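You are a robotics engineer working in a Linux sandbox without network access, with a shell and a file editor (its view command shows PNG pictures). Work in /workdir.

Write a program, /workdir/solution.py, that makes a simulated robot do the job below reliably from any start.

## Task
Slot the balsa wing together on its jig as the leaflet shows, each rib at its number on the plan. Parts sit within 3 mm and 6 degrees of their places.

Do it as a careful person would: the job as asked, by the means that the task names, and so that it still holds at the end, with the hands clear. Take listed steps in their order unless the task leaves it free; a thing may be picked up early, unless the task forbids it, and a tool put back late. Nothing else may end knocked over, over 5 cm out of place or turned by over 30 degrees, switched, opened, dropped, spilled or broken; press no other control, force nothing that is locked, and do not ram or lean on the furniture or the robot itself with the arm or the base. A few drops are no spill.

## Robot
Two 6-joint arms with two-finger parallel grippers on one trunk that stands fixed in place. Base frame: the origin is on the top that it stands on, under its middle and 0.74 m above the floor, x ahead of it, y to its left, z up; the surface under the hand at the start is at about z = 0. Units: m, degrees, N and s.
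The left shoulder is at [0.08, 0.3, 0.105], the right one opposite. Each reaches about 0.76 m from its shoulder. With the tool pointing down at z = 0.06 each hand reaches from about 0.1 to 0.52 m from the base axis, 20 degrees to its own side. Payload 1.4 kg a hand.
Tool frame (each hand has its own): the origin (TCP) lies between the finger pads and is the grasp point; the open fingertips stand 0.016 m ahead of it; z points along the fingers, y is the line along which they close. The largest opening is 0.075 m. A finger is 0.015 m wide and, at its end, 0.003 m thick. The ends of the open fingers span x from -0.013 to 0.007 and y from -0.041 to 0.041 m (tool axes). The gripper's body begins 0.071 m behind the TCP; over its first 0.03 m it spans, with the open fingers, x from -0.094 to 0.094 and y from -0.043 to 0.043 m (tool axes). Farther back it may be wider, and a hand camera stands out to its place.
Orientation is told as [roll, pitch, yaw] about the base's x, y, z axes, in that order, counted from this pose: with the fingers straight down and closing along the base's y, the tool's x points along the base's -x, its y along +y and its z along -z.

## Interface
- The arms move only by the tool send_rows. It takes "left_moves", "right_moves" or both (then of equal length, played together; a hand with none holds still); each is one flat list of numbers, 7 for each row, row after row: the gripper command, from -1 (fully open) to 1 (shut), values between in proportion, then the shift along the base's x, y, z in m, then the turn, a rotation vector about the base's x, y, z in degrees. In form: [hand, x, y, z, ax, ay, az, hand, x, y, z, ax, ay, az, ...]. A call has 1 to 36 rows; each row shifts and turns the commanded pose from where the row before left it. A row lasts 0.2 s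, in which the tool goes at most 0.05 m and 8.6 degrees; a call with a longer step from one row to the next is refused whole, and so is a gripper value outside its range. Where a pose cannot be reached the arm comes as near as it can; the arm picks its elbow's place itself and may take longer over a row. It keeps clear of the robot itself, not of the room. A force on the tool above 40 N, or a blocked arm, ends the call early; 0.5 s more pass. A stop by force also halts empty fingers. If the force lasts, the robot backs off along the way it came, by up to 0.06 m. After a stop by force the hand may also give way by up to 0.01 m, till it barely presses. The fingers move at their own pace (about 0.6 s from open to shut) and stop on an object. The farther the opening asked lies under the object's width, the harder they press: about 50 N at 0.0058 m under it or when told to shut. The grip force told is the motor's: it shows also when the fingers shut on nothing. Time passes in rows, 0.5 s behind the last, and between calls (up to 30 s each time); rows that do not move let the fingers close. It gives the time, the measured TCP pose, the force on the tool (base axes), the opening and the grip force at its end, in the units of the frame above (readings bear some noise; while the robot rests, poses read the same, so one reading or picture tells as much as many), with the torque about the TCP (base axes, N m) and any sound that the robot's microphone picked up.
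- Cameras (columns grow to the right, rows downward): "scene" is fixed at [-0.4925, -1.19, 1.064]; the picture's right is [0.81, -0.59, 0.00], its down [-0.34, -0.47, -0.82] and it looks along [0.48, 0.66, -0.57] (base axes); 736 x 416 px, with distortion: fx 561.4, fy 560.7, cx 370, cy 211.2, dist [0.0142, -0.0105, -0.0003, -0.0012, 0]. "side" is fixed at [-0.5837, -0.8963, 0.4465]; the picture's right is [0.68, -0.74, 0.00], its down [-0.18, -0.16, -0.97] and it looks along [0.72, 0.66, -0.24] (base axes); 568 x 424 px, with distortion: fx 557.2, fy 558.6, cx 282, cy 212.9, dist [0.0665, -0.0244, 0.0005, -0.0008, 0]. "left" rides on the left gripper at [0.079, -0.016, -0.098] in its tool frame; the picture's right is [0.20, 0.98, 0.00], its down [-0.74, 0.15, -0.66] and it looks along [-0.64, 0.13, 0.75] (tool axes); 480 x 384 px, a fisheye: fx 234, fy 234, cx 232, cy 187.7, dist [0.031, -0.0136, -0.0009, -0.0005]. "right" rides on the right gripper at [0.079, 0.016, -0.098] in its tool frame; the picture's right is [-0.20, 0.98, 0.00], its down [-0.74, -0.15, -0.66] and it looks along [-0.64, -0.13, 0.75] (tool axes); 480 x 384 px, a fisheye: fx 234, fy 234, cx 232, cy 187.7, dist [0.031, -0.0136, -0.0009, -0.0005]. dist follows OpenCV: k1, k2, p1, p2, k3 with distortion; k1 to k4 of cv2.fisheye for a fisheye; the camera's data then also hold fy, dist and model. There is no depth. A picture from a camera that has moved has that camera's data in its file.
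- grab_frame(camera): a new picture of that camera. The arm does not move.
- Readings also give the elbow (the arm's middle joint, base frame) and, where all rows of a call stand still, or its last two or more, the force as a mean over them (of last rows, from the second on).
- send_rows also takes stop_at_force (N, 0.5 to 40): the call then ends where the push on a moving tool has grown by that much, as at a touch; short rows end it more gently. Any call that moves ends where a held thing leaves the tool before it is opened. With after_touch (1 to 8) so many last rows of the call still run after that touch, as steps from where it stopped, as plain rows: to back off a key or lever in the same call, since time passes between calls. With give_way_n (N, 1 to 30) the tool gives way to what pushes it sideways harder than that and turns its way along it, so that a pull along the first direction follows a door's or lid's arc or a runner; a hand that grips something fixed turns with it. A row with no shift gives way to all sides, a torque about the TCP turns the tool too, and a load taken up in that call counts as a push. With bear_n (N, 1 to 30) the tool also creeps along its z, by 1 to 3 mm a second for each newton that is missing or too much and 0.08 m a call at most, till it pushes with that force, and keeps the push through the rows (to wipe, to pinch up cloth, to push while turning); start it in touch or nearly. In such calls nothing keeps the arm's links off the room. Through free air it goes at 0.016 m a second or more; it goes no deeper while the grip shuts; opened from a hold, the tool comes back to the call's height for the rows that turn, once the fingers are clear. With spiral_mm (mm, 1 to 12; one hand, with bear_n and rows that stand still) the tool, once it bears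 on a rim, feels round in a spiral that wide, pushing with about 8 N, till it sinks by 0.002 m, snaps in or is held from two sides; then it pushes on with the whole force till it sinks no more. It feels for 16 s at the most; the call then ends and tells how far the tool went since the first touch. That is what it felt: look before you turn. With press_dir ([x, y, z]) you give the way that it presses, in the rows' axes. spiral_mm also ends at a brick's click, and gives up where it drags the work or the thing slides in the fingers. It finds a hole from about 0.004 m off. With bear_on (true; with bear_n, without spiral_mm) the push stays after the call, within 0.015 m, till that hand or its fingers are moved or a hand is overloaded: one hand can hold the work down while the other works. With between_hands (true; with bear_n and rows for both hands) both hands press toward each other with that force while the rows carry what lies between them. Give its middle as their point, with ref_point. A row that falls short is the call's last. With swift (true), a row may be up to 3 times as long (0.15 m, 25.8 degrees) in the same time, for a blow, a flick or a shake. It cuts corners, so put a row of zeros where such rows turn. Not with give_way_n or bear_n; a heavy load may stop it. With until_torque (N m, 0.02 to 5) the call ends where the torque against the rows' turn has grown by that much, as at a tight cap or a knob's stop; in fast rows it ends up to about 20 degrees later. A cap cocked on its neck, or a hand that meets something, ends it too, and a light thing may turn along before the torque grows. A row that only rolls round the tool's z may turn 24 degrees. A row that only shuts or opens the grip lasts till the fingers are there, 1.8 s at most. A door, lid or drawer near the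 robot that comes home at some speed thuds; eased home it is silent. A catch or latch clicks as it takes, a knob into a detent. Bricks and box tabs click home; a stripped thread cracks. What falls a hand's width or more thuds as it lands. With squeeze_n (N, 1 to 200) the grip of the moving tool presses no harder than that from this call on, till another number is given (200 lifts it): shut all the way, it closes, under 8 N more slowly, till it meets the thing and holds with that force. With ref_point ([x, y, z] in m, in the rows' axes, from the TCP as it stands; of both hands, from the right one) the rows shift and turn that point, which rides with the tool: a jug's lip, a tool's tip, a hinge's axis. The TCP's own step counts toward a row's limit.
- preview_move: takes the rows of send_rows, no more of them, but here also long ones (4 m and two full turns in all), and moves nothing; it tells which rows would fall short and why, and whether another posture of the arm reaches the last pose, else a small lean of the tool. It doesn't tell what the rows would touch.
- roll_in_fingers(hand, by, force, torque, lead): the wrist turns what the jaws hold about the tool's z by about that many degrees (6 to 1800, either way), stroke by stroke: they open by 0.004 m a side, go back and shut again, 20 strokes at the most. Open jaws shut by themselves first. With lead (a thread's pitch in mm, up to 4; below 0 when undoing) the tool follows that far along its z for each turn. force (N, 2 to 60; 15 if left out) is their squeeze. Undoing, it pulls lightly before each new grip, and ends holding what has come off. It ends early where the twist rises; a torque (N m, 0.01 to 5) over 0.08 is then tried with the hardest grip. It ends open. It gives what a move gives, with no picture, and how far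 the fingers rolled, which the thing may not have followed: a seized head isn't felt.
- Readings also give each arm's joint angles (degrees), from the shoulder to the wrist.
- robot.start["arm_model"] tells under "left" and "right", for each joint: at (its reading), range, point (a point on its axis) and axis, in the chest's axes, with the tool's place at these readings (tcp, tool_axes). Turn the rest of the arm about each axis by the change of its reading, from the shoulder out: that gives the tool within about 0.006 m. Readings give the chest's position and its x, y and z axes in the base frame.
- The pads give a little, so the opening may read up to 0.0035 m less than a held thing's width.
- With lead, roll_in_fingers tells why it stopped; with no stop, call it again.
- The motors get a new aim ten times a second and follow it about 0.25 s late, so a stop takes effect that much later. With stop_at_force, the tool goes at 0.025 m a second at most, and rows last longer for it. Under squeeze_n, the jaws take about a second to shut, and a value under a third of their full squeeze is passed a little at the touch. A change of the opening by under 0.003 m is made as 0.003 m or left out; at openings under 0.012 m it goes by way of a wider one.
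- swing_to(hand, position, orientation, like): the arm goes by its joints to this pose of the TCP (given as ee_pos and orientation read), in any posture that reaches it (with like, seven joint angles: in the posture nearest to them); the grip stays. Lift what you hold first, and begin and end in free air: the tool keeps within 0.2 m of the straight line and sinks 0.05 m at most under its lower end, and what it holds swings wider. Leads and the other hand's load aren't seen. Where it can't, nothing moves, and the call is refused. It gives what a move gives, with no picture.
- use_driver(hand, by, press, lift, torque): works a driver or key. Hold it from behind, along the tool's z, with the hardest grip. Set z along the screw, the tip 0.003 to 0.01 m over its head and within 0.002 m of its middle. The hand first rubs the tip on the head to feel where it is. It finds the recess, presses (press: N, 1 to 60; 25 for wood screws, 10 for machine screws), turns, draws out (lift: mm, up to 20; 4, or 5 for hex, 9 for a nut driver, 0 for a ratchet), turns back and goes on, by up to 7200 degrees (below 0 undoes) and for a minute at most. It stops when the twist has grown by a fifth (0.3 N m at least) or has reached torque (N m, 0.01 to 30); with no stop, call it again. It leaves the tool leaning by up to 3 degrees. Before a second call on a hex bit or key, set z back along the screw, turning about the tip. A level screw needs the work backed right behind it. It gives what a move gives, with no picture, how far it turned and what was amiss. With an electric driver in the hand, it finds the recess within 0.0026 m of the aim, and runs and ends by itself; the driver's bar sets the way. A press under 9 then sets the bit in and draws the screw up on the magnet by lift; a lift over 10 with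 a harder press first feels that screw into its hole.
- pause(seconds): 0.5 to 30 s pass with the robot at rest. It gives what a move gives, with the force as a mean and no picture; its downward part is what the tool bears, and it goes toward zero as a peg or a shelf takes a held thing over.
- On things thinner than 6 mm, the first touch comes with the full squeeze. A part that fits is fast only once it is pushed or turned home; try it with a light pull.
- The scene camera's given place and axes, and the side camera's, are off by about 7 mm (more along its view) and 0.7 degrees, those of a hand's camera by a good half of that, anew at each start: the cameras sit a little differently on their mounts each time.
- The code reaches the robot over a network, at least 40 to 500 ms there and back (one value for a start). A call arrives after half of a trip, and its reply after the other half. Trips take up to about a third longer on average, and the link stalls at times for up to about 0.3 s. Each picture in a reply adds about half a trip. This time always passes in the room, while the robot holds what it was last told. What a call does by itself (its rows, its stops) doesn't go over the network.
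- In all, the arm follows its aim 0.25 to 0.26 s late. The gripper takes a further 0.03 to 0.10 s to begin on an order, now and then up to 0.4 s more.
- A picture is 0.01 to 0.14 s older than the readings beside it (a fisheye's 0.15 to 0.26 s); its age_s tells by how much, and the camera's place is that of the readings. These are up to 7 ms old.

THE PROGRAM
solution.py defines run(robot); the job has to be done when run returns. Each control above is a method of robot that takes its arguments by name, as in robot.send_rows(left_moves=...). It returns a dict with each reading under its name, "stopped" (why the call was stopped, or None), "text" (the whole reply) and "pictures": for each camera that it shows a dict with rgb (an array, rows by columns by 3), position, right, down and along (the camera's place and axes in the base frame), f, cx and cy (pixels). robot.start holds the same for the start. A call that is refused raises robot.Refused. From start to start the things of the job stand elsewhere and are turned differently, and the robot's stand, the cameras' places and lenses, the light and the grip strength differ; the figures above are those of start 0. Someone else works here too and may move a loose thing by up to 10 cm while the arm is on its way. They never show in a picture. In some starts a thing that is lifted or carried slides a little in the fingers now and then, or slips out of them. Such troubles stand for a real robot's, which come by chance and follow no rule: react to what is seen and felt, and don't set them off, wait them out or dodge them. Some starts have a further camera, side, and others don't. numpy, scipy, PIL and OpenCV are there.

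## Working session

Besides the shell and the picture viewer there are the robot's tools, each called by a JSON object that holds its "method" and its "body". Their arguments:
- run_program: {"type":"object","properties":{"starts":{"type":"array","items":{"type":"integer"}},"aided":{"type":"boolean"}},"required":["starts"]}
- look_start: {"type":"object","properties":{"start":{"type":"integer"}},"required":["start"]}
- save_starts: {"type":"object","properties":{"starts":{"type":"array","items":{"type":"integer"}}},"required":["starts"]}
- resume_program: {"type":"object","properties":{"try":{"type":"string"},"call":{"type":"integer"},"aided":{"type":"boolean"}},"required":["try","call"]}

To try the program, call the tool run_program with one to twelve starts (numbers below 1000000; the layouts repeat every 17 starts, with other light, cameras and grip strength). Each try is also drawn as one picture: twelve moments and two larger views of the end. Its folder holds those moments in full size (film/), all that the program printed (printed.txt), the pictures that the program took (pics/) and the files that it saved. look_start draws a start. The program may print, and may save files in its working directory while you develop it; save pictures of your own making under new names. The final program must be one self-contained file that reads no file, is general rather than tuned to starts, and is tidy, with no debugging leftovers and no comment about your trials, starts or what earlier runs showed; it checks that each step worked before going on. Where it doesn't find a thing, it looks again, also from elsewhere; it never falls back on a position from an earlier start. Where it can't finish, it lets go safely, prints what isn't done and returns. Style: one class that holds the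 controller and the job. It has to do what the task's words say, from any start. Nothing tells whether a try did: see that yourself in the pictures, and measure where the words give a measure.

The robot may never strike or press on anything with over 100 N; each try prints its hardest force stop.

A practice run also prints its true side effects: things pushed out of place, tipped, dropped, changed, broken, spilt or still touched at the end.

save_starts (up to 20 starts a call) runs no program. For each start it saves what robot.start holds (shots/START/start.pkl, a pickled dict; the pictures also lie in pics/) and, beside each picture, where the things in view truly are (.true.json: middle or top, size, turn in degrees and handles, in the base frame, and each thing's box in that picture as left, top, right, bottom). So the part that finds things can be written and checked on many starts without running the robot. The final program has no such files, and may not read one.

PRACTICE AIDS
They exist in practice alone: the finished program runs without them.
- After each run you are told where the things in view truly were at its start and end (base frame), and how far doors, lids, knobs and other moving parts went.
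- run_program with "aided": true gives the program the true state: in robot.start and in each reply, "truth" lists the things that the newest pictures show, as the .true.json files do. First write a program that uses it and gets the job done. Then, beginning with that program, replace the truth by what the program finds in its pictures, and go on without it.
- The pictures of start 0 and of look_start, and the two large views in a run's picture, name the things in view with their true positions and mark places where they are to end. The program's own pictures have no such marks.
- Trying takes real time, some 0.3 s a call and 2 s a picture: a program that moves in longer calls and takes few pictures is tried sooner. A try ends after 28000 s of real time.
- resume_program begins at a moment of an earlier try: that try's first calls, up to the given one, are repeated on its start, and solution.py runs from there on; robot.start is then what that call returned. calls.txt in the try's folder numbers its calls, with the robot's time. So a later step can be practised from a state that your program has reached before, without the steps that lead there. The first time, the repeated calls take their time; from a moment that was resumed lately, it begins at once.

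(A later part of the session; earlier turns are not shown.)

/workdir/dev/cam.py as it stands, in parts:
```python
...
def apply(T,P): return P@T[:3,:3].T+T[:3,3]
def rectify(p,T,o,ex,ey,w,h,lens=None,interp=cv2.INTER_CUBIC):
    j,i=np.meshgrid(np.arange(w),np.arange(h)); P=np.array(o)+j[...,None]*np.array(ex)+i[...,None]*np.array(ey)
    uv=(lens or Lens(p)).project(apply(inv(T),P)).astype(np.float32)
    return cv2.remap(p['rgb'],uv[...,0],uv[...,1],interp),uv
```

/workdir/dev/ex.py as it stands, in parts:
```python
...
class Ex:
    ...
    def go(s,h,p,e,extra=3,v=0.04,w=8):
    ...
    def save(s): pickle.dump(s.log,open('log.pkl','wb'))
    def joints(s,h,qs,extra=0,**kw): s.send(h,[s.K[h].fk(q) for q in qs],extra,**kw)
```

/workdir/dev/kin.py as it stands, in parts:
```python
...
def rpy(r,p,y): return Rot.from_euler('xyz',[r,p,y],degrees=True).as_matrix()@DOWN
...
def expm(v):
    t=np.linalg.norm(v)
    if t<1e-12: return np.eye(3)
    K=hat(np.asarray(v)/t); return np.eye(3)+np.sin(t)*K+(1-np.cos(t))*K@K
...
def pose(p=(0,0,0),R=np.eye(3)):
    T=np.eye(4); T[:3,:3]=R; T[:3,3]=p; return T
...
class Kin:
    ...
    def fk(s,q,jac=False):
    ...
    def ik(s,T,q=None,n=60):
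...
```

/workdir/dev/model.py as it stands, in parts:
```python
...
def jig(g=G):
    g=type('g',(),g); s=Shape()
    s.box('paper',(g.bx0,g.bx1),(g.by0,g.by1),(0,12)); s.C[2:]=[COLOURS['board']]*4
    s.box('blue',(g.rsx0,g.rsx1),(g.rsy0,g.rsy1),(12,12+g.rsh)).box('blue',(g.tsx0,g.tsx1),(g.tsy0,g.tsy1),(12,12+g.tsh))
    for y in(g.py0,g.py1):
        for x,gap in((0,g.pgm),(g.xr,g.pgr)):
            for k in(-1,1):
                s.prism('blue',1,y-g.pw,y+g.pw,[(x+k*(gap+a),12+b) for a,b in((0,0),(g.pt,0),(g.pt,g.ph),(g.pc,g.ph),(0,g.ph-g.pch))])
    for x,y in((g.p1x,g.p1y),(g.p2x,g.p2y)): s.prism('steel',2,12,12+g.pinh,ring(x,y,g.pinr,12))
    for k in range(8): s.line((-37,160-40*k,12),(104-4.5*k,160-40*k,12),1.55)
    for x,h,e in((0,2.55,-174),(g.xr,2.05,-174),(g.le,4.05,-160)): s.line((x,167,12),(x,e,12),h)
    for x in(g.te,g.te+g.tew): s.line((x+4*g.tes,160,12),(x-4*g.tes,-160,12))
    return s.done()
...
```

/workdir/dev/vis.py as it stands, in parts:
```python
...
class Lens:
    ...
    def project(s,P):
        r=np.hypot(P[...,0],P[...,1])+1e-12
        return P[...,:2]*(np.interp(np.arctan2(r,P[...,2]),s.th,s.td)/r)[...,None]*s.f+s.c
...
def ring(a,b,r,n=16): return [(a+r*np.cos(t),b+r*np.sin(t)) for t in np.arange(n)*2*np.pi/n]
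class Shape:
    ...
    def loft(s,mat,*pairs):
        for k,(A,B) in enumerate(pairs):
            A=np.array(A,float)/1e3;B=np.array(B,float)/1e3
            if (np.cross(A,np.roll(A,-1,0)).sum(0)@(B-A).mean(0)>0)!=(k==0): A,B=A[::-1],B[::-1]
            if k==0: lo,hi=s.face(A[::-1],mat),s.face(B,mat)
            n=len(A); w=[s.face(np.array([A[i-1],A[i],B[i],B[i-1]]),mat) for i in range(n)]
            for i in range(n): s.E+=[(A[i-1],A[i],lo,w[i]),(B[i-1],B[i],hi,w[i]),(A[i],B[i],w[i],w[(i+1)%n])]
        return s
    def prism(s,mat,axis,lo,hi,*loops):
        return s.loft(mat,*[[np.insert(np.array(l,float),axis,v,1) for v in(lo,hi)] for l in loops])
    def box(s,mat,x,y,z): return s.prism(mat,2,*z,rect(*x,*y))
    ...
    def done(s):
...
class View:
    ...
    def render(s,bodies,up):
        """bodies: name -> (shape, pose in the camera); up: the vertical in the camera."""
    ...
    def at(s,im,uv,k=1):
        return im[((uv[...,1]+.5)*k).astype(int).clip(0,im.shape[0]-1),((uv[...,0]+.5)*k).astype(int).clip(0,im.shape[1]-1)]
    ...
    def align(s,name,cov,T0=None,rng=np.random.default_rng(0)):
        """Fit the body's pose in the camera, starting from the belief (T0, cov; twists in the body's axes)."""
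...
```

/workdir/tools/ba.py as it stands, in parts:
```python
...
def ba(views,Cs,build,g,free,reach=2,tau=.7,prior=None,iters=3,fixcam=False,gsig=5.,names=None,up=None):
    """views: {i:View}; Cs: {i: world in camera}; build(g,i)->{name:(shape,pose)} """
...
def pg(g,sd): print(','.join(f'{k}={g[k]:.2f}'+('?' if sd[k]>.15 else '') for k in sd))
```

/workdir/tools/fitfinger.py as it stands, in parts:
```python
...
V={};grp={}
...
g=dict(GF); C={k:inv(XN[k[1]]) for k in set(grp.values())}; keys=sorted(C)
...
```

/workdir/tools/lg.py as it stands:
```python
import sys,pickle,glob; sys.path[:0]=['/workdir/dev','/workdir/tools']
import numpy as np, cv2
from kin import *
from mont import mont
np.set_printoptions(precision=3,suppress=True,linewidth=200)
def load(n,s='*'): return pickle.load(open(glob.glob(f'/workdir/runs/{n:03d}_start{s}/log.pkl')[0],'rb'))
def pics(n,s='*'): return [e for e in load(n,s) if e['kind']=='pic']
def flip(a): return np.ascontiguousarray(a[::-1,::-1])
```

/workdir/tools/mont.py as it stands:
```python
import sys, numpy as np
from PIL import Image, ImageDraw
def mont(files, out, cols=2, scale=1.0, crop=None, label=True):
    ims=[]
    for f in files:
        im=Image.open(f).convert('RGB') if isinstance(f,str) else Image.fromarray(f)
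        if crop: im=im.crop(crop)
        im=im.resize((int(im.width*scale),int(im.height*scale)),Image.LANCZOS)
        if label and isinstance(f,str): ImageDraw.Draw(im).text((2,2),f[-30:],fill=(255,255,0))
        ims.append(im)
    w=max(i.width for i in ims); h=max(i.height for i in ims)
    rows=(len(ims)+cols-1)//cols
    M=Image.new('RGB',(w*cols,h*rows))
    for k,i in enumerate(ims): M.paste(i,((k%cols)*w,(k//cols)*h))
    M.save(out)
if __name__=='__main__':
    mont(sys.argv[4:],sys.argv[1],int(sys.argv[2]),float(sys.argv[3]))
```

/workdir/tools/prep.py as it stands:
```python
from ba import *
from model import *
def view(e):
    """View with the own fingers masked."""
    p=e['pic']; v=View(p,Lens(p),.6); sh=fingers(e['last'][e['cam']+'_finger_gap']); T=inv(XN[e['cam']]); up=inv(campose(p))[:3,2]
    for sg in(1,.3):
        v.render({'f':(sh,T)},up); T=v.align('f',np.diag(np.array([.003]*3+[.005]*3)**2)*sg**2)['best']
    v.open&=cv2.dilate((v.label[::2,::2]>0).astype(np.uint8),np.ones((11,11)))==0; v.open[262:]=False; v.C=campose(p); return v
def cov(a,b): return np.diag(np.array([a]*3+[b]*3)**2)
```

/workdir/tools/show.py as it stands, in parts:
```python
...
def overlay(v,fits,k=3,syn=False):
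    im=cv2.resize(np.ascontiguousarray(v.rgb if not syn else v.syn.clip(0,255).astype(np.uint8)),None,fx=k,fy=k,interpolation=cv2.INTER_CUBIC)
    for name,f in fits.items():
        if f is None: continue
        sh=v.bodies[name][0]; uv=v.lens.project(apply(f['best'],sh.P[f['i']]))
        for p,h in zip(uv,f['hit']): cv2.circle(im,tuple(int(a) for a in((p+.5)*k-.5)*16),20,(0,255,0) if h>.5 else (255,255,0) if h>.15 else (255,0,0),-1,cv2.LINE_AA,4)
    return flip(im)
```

View /workdir/v/b.png

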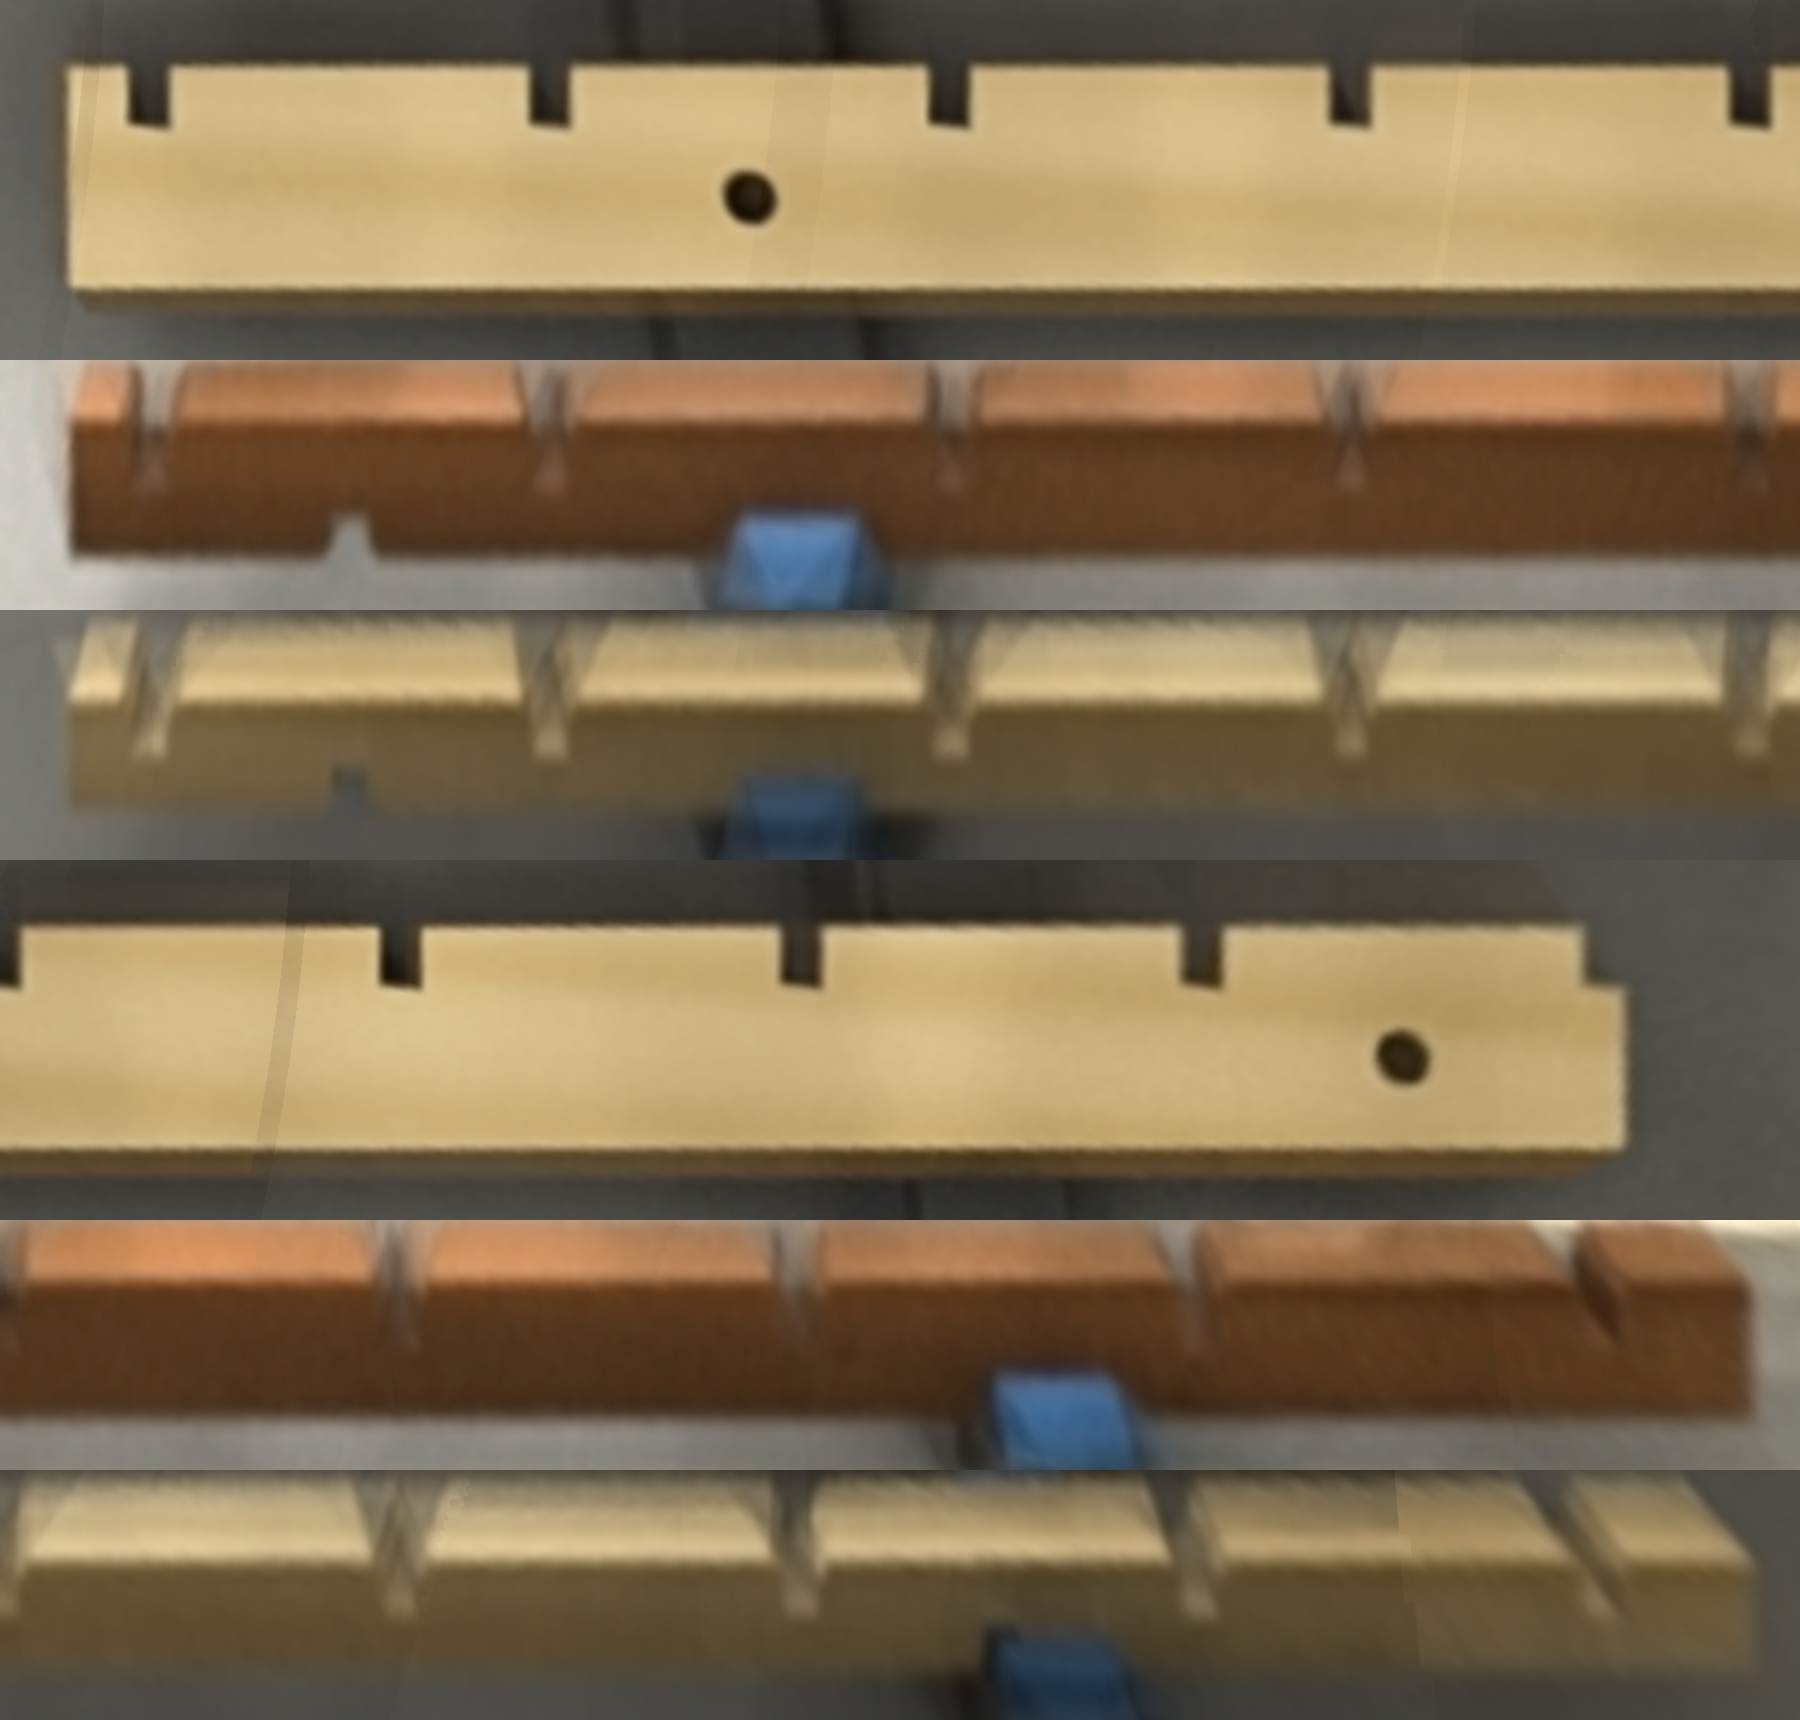

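```bash
cd /workdir && python - <<'E'
s=open('dev/model.py').read()
s=s.replace("s.prism('steel',2,12,12+g.pinh,ring(x,y,g.pinr,12))","s.prism('steel',2,12,12+g.pinh,ring(x,y,g.pinr,12)).loft('steel',([(*p,12+g.pinh) for p in ring(x,y,g.pinr,12)],[(*p,12+g.pinh2) for p in ring(x,y,g.pinr2,12)]))")
s=s.replace("            for k in(-1,1):\n                s.prism('blue'","            s.box('steel',(x-gap,x+gap),(y-1.5,y+1.5),(12,15.5))\n            for k in(-1,1):\n                s.prism('blue'")
s+='''G.update(pinh=9,pinh2=11,pinr2=1.2)
GT=dict(y0=-163,xa=86,xb=-37,h=16,s1=2.9,s2=2.4,sy=-176,**{f'{c}{i}':v for i,p in enumerate([(84,-170),(78,-178.6),(60,-188.3),(34,-193.6),(14,-194),(-10.5,-191),(-26,-184),(-34.3,-174.4)]) for c,v in zip('uv',p)})
def tip(g=GT):
    o=[(g['xb'],g['y0'])]+[p for x,w in((0,g['s1']),(46,g['s2'])) for p in((x-w,g['y0']),(x-w,g['sy']),(x+w,g['sy']),(x+w,g['y0']))]+[(g['xa'],g['y0'])]+[(g[f'u{i}'],g[f'v{i}']) for i in range(8)]
    return Shape().prism('balsa',2,0,g['h'],o).done()
'''
open('dev/model.py','w').write(s)
E
cat > tools/fitjig.py <<'E'
import sys; sys.path.insert(0,'/workdir/tools')
from prep import *
P3=pics(3); E=P3[10:31]+P3[47:64]+[e for s in(12,11) for e in pics(6,s)[:14:2]]; V={i:view(e) for i,e in enumerate(E)}
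W=pose([.2687,-.004,0],expm([0,0,np.radians(1.3)])); g=dict(G); build=lambda g,k=0:{'jig':(jig(g),np.eye(4))}; al=jig(g); Cs={}
for i,v in V.items():
    A=inv(v.C)@W
    for sg in(1,.4):
        v.render({'a':(al,A)},A[:3,2]); f=v.align('a',cov(.007,.03)*sg**2); A=f['best']
    Cs[i]=A
free=[k for k in g if k not in('tes',)]
for reach,tau in((3,1),(2,.7),(2,.6),(2,.5)): sd=ba(V,Cs,build,g,free,reach,tau,gsig=1.)
pg(g,sd)
# tip block in start 3
V2={i:V[i] for i in range(21)}; t=dict(GT,px=0,py=0,pa=0); J=jig(g)
T0=inv(W)@pose([.452,-.12,0],expm([0,0,np.radians(94)]))@pose([-.0245,.1785,0])
def build(t,k=0): return {'jig':(J,np.eye(4)),'tip':(tip(t),T0@pose([.0245,-.1785,0])@pose([t['px']/1e3,t['py']/1e3,0],expm([0,0,t['pa']/57.3]))@pose([-.0245,.1785,0]))}
for reach,tau in((14,5),(8,3),(5,2)): ba(V2,Cs,build,t,['px','py','pa'],reach,tau,fixcam=True,names=['tip'])
for reach,tau in((3,1),(2,.7),(2,.6),(2,.5)): sd=ba(V2,Cs,build,t,[k for k in t if k!='y0'],reach,tau,gsig=1.)
pg(t,sd)
out=[rectify(E[i]['pic'],inv(Cs[i]@build(t)['tip'][1]),[-.045,-.15,.016],[1.5e-4,0,0],[0,-1.5e-4,0],960,350)[0] for i in(8,9)]
for i in range(len(E)):
    for p in((.1061,.1,.018),(.0791,-.14,.018)):
        q=apply(Cs[i],np.array(p)); uv=V[i].lens.project(q); c=inv(Cs[i])[:3,3]-p
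        if np.linalg.norm(q)<.2 and c[2]/np.linalg.norm(c)<.72 and V[i].at(V[i].open,uv) and uv.min()>13: u,w=uv.astype(int); out.append(flip(cv2.resize(E[i]['pic']['rgb'][w-12:w+12,u-12:u+12],None,fx=10,fy=10,interpolation=cv2.INTER_CUBIC)))
pins=out[2:10]; print(len(out))
mont([overlay(V[k],{n:V[k].align(n,np.eye(6)*1e-12) for n in V[k].bodies},2) for k in(8,10)]+out[:2]+[np.hstack(pins[:4]),np.hstack(pins[-4:])],'v/a.png',2)
E
OMP_NUM_THREADS=1 python tools/fitjig.py; OMP_NUM_THREADS=1 python - <<'E'
s=open('/workdir/tools/fitfinger.py').read().replace("v/a.png","v/c.png")
exec(s)
E
```

```text
ba 3 31100 0.102
ba 2 30803 0.098
ba 2 30470 0.096
ba 2 29927 0.093
bx0=-59.75,bx1=135.35,by0=-211.49,by1=191.72,xr=45.98,le=-31.28,te=81.84,tew=22.18,rsx0=-37.87,rsx1=61.87,rsy0=168.70,rsy1=179.80,rsh=21.98,tsx0=2.00,tsx1=27.93,tsy0=-202.92,tsy1=-194.83,tsh=5.91,py0=139.99,py1=-99.98,pw=5.05,pgm=2.40,pgr=2.24,pt=6.74,ph=8.10,pc=1.53,pch=1.87,p1x=106.13,p1y=99.96,p2x=79.14,p2y=-139.92,pinr=2.54,pinh=9.33?,pinh2=10.94?,pinr2=1.79
ba 14 1417 0.317
ba 8 1708 0.19
ba 5 1621 0.178
ba 3 13853 0.098
ba 2 13644 0.095
ba 2 13480 0.093
ba 2 13290 0.091
xa=84.99,xb=-36.19?,h=15.97,s1=2.99,s2=2.49,sy=-176.12,u0=83.52?,v0=-167.46?,u1=77.98?,v1=-178.32?,u2=60.10?,v2=-188.18?,u3=36.84?,v3=-193.22,u4=12.42?,v4=-194.25,u5=-9.89?,v5=-191.30?,u6=-24.88?,v6=-184.40?,u7=-34.69?,v7=-173.38?,px=9.90,py=-0.81,pa=1.22
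5
14 0.3593916262897743
8 0.2659623555866613
5 0.19796662508915286
5 0.201025826355744
3 0.1304409631092388
2 0.12574719158561332
2 0.12504243697180378
2 0.12547086965865473
xn2=6.28,z1=-11.14?,z2=-53.31,f0=-5.93?,f1=-29.25?,f2=-68.74?,i0=-0.10,j0=-0.09,i1=0.58,i2=3.60,j1=0.68,j2=3.87?,o0=2.92,o1=7.72,o2=25.44,o3=25.35
(11, 'left') [-4.298 -1.537  1.338] [ 0.318 -0.224 -0.132] [ 1.95  -1.689 -3.571] [0.154 0.182 0.334]
(11, 'right') [ 4.278 -0.58  -3.815] [0.069 0.104 0.196] [1.031 0.377 5.542] [-0.088  0.196 -0.089]
(12, 'left') [0.515 1.66  2.064] [-0.141 -0.135 -0.01 ] [-1.523  1.845 -1.432] [ 0.161 -0.089 -0.065]
(12, 'right') [-2.542 -0.969 -2.993] [0.129 0.144 0.048] [ 0.105 -4.244  0.493] [-0.114  0.148  0.066]
```

View /workdir/v/a.png

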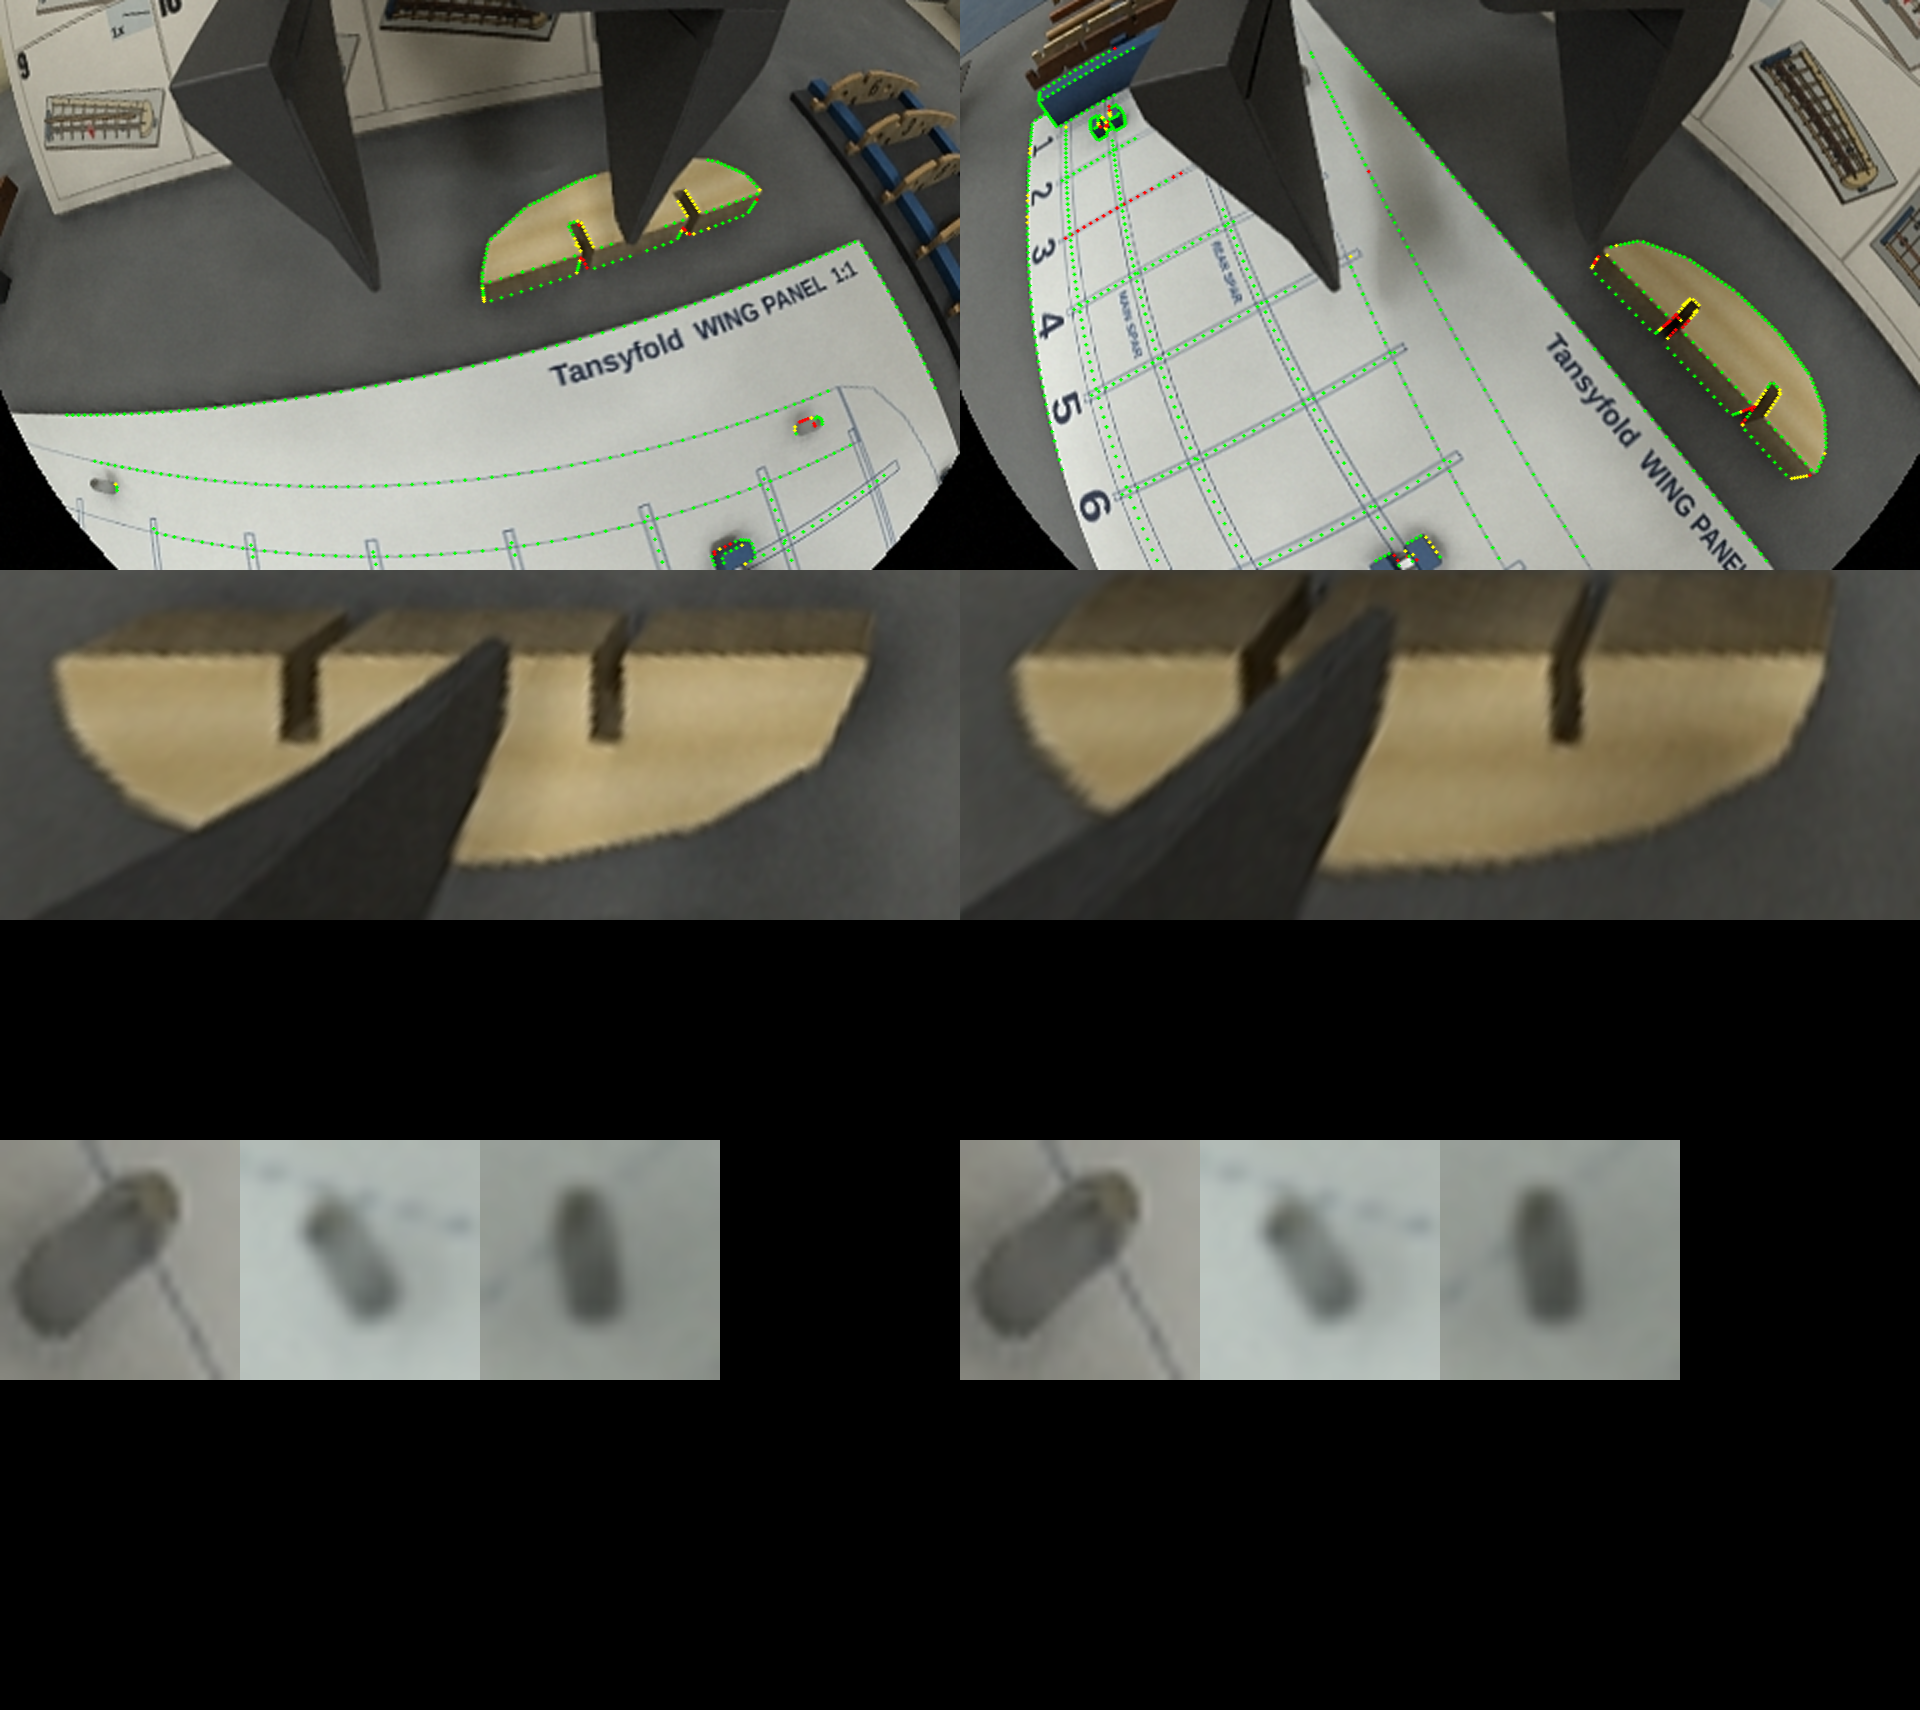

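```bash
cd /workdir && cat > solution.py <<'E'
import sys; sys.path.insert(0,'/workdir/dev')
from ex import *
def run(robot):
    c=Ex(robot); R='right'; rng=np.random.default_rng(0); K=c.K[R]
    def note(tag): c.log[-1]['tag']=tag
    def jto(q,n,extra=0): c.joints(R,[c.q[R]+(q-c.q[R])*(i+1)/n for i in range(n)],extra)
    B=np.radians([.5,.8,-.8,1.3,1.3,1.3])
    try:
        c.go(R,[0.3,0.0,0.06],[0,0,0]); q0=c.q[R].copy(); note('go'); T0=K.fk(q0)
        for a in(.5,.75,1.,1.3,1.6):
            for sg in(1,-1):
                c.joints(R,[q0+sg*B*a*(-1)**i for i in range(7)]+[q0],2); note(f'a{a*sg}')
        up=K.ik(pose([0,0,.02])@T0,q0)[0]
        for a0,a1,n in((1.3,.4,10),(1.,.3,10),(1.2,.3,18)):
            for k in range(5):
                jto(q0+np.radians(rng.choice([-1,1],6)*[1,.7,.7,1.5,1.5,1.5]),2)
                c.joints(R,[q0]+[q0+B*a*(-1)**i for i,a in enumerate(np.linspace(a0,a1,n))]+[q0],2); note(f'd{a0}_{n}')
        for k in range(3):
            c.joints(R,[up]+[up+B*a*(-1)**i for i,a in enumerate(np.linspace(1.3,.3,12))]+[up],2); note('up')
            jto(q0,10,2); note('plain')
    finally: c.save()
E
cat > /tmp/a.py <<'E'
import sys; sys.path.insert(0,'/workdir/tools')
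from lg import *
Ls=[pickle.load(open(f,'rb')) for f in sys.argv[1:]]
for es in list(zip(*Ls))[1:]:
    if 'tag' not in es[0]: continue
    s=f"{es[0]['tag']:8s}"
    for L,e in zip(Ls,es):
        K=Kin(L[0]['r'],'right'); r=e['r']; T=pose(r['right_ee_pos'],rpy(*r['right_orientation'])); q=K.ik(T,e['q'])[0]
        s+=' | '+' '.join(f'{x*100:3.0f}' for x in np.degrees(q-e['q']))+' : '+' '.join(f'{x*1e3:4.1f}' for x in T[:3,3]-K.fk(e['q'])[:3,3])
    print(s)
E
```

```text
(no output)
```

{"method": "run_program", "body": {"starts": [11,12]}}

```text
start 11: the program ran to its end; ended at 131 s after 47 calls; force stops 0; side effects: none; picture: runs/007_start11/film.png
truly, at the start (base frame, m): number one rib middle [0.388, -0.329, 0.018], turned 180.0 degrees; number two rib middle [0.289, -0.326, 0.018], turned -180.0 degrees; number three rib middle [0.454, -0.324, 0.018], turned 180.0 degrees; number four rib middle [0.223, -0.322, 0.018], turned -180.0 degrees; number five rib middle [0.355, -0.32, 0.018], turned -180.0 degrees; number six rib middle [0.487, -0.317, 0.018], turned -180.0 degrees; number seven rib middle [0.256, -0.315, 0.018], turned -180.0 degrees; number eight rib middle [0.421, -0.313, 0.018], turned -180.0 degrees; number nine rib middle [0.322, -0.311, 0.018], turned -180.0 degrees; main spar middle [0.381, 0.222, 0.019], turned 0.0 degrees; rear spar middle [0.381, 0.254, 0.018], turned 0.0 degrees; trailing edge strip middle [0.38, 0.372, 0.016], turned 6.0 degrees; leading edge dowel middle [0.383, 0.286, 0.016], turned 0.0 degrees; top spar middle [0.383, 0.32, 0.016], turned 0.0 degrees; wing tip block middle [0.451, -0.07, 0.008], turned 160.0 degrees; black gear middle [0.343, -0.51, 0.019], turned -90.0 degrees
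truly, at the end (base frame, m): number one rib middle [0.388, -0.329, 0.018], turned 180.0 degrees; number two rib middle [0.289, -0.326, 0.018], turned -180.0 degrees; number three rib middle [0.454, -0.324, 0.018], turned 180.0 degrees; number four rib middle [0.223, -0.322, 0.018], turned -180.0 degrees; number five rib middle [0.355, -0.32, 0.018], turned -180.0 degrees; number six rib middle [0.487, -0.317, 0.018], turned -180.0 degrees; number seven rib middle [0.256, -0.315, 0.018], turned -180.0 degrees; number eight rib middle [0.421, -0.313, 0.018], turned -180.0 degrees; number nine rib middle [0.322, -0.311, 0.018], turned -180.0 degrees; main spar middle [0.381, 0.222, 0.019], turned 0.0 degrees; rear spar middle [0.381, 0.254, 0.018], turned 0.0 degrees; trailing edge strip middle [0.38, 0.372, 0.016], turned 6.0 degrees; leading edge dowel middle [0.383, 0.286, 0.016], turned 0.0 degrees; top spar middle [0.383, 0.32, 0.016], turned 0.0 degrees; wing tip block middle [0.451, -0.07, 0.008], turned 160.0 degrees; wing leaflet middle [0.615, -0.008, 0.133], turned -89.0 degrees

start 12: the program ran to its end; ended at 123 s after 47 calls; force stops 0; side effects: none; picture: runs/007_start12/film.png
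truly, at the start (base frame, m): number one rib middle [0.388, -0.329, 0.018], turned 180.0 degrees; number two rib middle [0.289, -0.326, 0.018], turned -180.0 degrees; number three rib middle [0.454, -0.324, 0.018], turned 180.0 degrees; number four rib middle [0.223, -0.322, 0.018], turned -180.0 degrees; number five rib middle [0.355, -0.32, 0.018], turned -180.0 degrees; number six rib middle [0.487, -0.317, 0.018], turned -180.0 degrees; number seven rib middle [0.256, -0.315, 0.018], turned -180.0 degrees; number eight rib middle [0.421, -0.313, 0.018], turned -180.0 degrees; number nine rib middle [0.322, -0.311, 0.018], turned -180.0 degrees; main spar middle [0.381, 0.222, 0.019], turned 0.0 degrees; rear spar middle [0.381, 0.254, 0.018], turned 0.0 degrees; trailing edge strip middle [0.38, 0.372, 0.016], turned 6.0 degrees; leading edge dowel middle [0.383, 0.286, 0.016], turned 0.0 degrees; top spar middle [0.383, 0.32, 0.016], turned 0.0 degrees; wing tip block middle [0.459, -0.022, 0.008], turned -6.0 degrees; black gear middle [0.343, -0.51, 0.019], turned -90.0 degrees
truly, at the end (base frame, m): number one rib middle [0.388, -0.329, 0.018], turned 180.0 degrees; number two rib middle [0.289, -0.326, 0.018], turned -180.0 degrees; number three rib middle [0.454, -0.324, 0.018], turned 180.0 degrees; number four rib middle [0.223, -0.322, 0.018], turned -180.0 degrees; number five rib middle [0.355, -0.32, 0.018], turned -180.0 degrees; number six rib middle [0.487, -0.317, 0.018], turned -180.0 degrees; number seven rib middle [0.256, -0.315, 0.018], turned -180.0 degrees; number eight rib middle [0.421, -0.313, 0.018], turned -180.0 degrees; number nine rib middle [0.322, -0.311, 0.018], turned -180.0 degrees; main spar middle [0.381, 0.222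, 0.019], turned 0.0 degrees; rear spar middle [0.381, 0.254, 0.018], turned 0.0 degrees; trailing edge strip middle [0.38, 0.372, 0.016], turned 6.0 degrees; leading edge dowel middle [0.383, 0.286, 0.016], turned 0.0 degrees; top spar middle [0.383, 0.32, 0.016], turned 0.0 degrees; wing tip block middle [0.459, -0.022, 0.008], turned -6.0 degrees; wing leaflet middle [0.614, -0.007, 0.133], turned -89.0 degrees
```

```bash
cd /workdir && python /tmp/a.py runs/007_*/log.pkl
```

```text
go       |  -7 -18  -1  18 -57 -77 : -1.2 -0.2  1.6 |  18 -20 -26  45 -57 -42 : -2.5  1.2  2.8
a0.5     |  -0   7  -8   2 -14 -10 : -0.1  0.4  0.0 |  18  -2 -31  26 -21   8 : -1.1  1.5  1.6
a-0.5    | -12   6  14  -7 -14 -12 :  0.0 -0.6 -0.9 |   2   2 -15  13 -28   2 : -0.6  0.8  0.7
a0.75    |  -6  10 -16   6 -14  -6 :  0.3  0.3  0.1 |   8   4  -1  -4 -14   8 : -0.6  0.8 -0.2
a-0.75   |   5   7  20 -13  -0 -15 : -0.6 -0.2 -1.3 |   8   8  11   2  -8 -12 : -1.0 -0.1 -0.9
a1.0     |  10  11 -22  25  14  10 : -0.3  0.1  0.2 |   2  -8  11 -10  21  22 :  0.3 -0.2 -0.1
a-1.0    |  -7  -1   4  -3   0 -37 :  0.3 -0.6 -0.1 |  -6 -19  39 -27  -7 -26 : -0.2 -0.7 -0.4
a1.3     |  -3  22 -35  35  21  17 :  0.6 -0.4  0.0 |   5  11 -10  14  28  15 :  0.2 -0.4 -0.4
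a-1.3    | -12  -0  -6 -23 -14 -42 :  1.2  0.3  0.2 |  -2 -19  15 -32  -6 -12 :  0.5  0.5  0.5
a1.6     |  -5  28 -15  30  27   5 :  0.3 -1.3 -1.2 |   4  24 -26  53  34  24 : -0.3 -1.2 -0.4
a-1.6    |   4 -16   5 -25 -21 -46 :  0.0  0.9  0.8 |  -5 -25  39 -43 -14 -35 :  0.1 -0.1 -0.1
d1.3_10  |   8  -6  18 -12  14  -2 : -0.3 -0.2 -0.5 |  14   1  -3  10  21   4 : -0.5  0.0  0.0
d1.3_10  |   4   5 -18   7  21 -16 :  0.6  0.0  0.3 |  14   9 -24   9  21  -6 :  0.2  0.6  0.3
d1.3_10  |  -2  16  14  12  13 -12 : -0.5 -1.4 -1.6 |  -6 -15   4 -10  22   4 :  1.0 -0.4  0.6
d1.3_10  |   9   9 -11  10  21 -11 :  0.0 -0.1 -0.2 |   8  12 -16   4  28 -12 :  0.5  0.0 -0.3
d1.3_10  |   1  22 -30  15  21 -19 :  0.8 -0.1 -0.3 |  -3  18 -11  -6  28   7 :  1.2 -0.2 -0.9
d1.0_10  |  -5  22  -7  34  -8 -15 : -0.8 -1.1 -0.9 |   3  10 -12  16  -0  13 : -0.3  0.1 -0.1
d1.0_10  |   6  24 -14  25   6 -14 : -0.6 -0.4 -0.9 |   2  24 -26  17  -0  -8 :  0.1  0.3 -0.4
d1.0_10  | -17  16 -11  17  21  -7 :  1.1 -1.4 -0.6 |   0  19 -46  21  36   0 :  1.5  0.1  0.5
d1.0_10  |  -3   7  11   3  -8  -3 : -0.5 -0.5 -0.8 |  -4  -4   1   2   0   6 :  0.1 -0.2  0.2
d1.0_10  |   2  21 -20  15  28  -8 :  0.6 -0.4 -0.6 |   1  11  25   1  48  11 :  0.1 -1.8 -1.9
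d1.2_18  |   1  12 -12   7  21 -19 :  0.5 -0.4 -0.4 |   0  13 -21   2  21 -10 :  1.0  0.1 -0.1
d1.2_18  |  -5  13 -27   7   7 -25 :  1.0  0.1  0.2 | -15   4   3   0   7 -15 :  0.8 -1.0 -0.4
d1.2_18  | -14  10  15 -11  -0 -14 :  0.5 -0.9 -1.3 | -12  -5  18 -20   7 -22 :  0.8 -0.8 -0.5
d1.2_18  | -13  12  22 -13   7 -23 :  0.4 -1.3 -1.7 | -16   8  15 -16   7 -16 :  0.9 -1.0 -1.2
d1.2_18  | -28  20  -1 -19  14 -18 :  2.2 -1.1 -1.4 | -19   3   6 -30  22 -19 :  2.1 -0.7 -0.7
up       | -24  16 -14 -17   0 -24 :  2.1 -0.3 -0.6 | -24  12  19 -30  14 -14 :  1.8 -1.1 -1.7
plain    | -13  -9  -4  20   7 -13 :  0.4 -1.2  0.8 | -22  -8  -8  16  14 -12 :  1.3 -1.5  0.8
up       | -11  19  10  -8   7 -21 :  0.6 -0.9 -1.7 | -27   7  -6 -28  15 -27 :  2.7 -0.6 -0.4
plain    | -13   2 -13  32   7 -23 :  0.3 -1.4  0.5 | -22  -1 -18  27  21 -22 :  1.4 -1.7  0.8
up       |  -9  32  -7  -4   7 -29 :  0.8 -0.5 -1.8 |  -4  -5  18 -20  21  -4 :  0.7 -0.6 -0.6
plain    | -19   7 -22  30  -0 -29 :  0.8 -1.2  0.6 | -14 -26  26  -6  21  -4 :  0.7 -1.6  0.5
```

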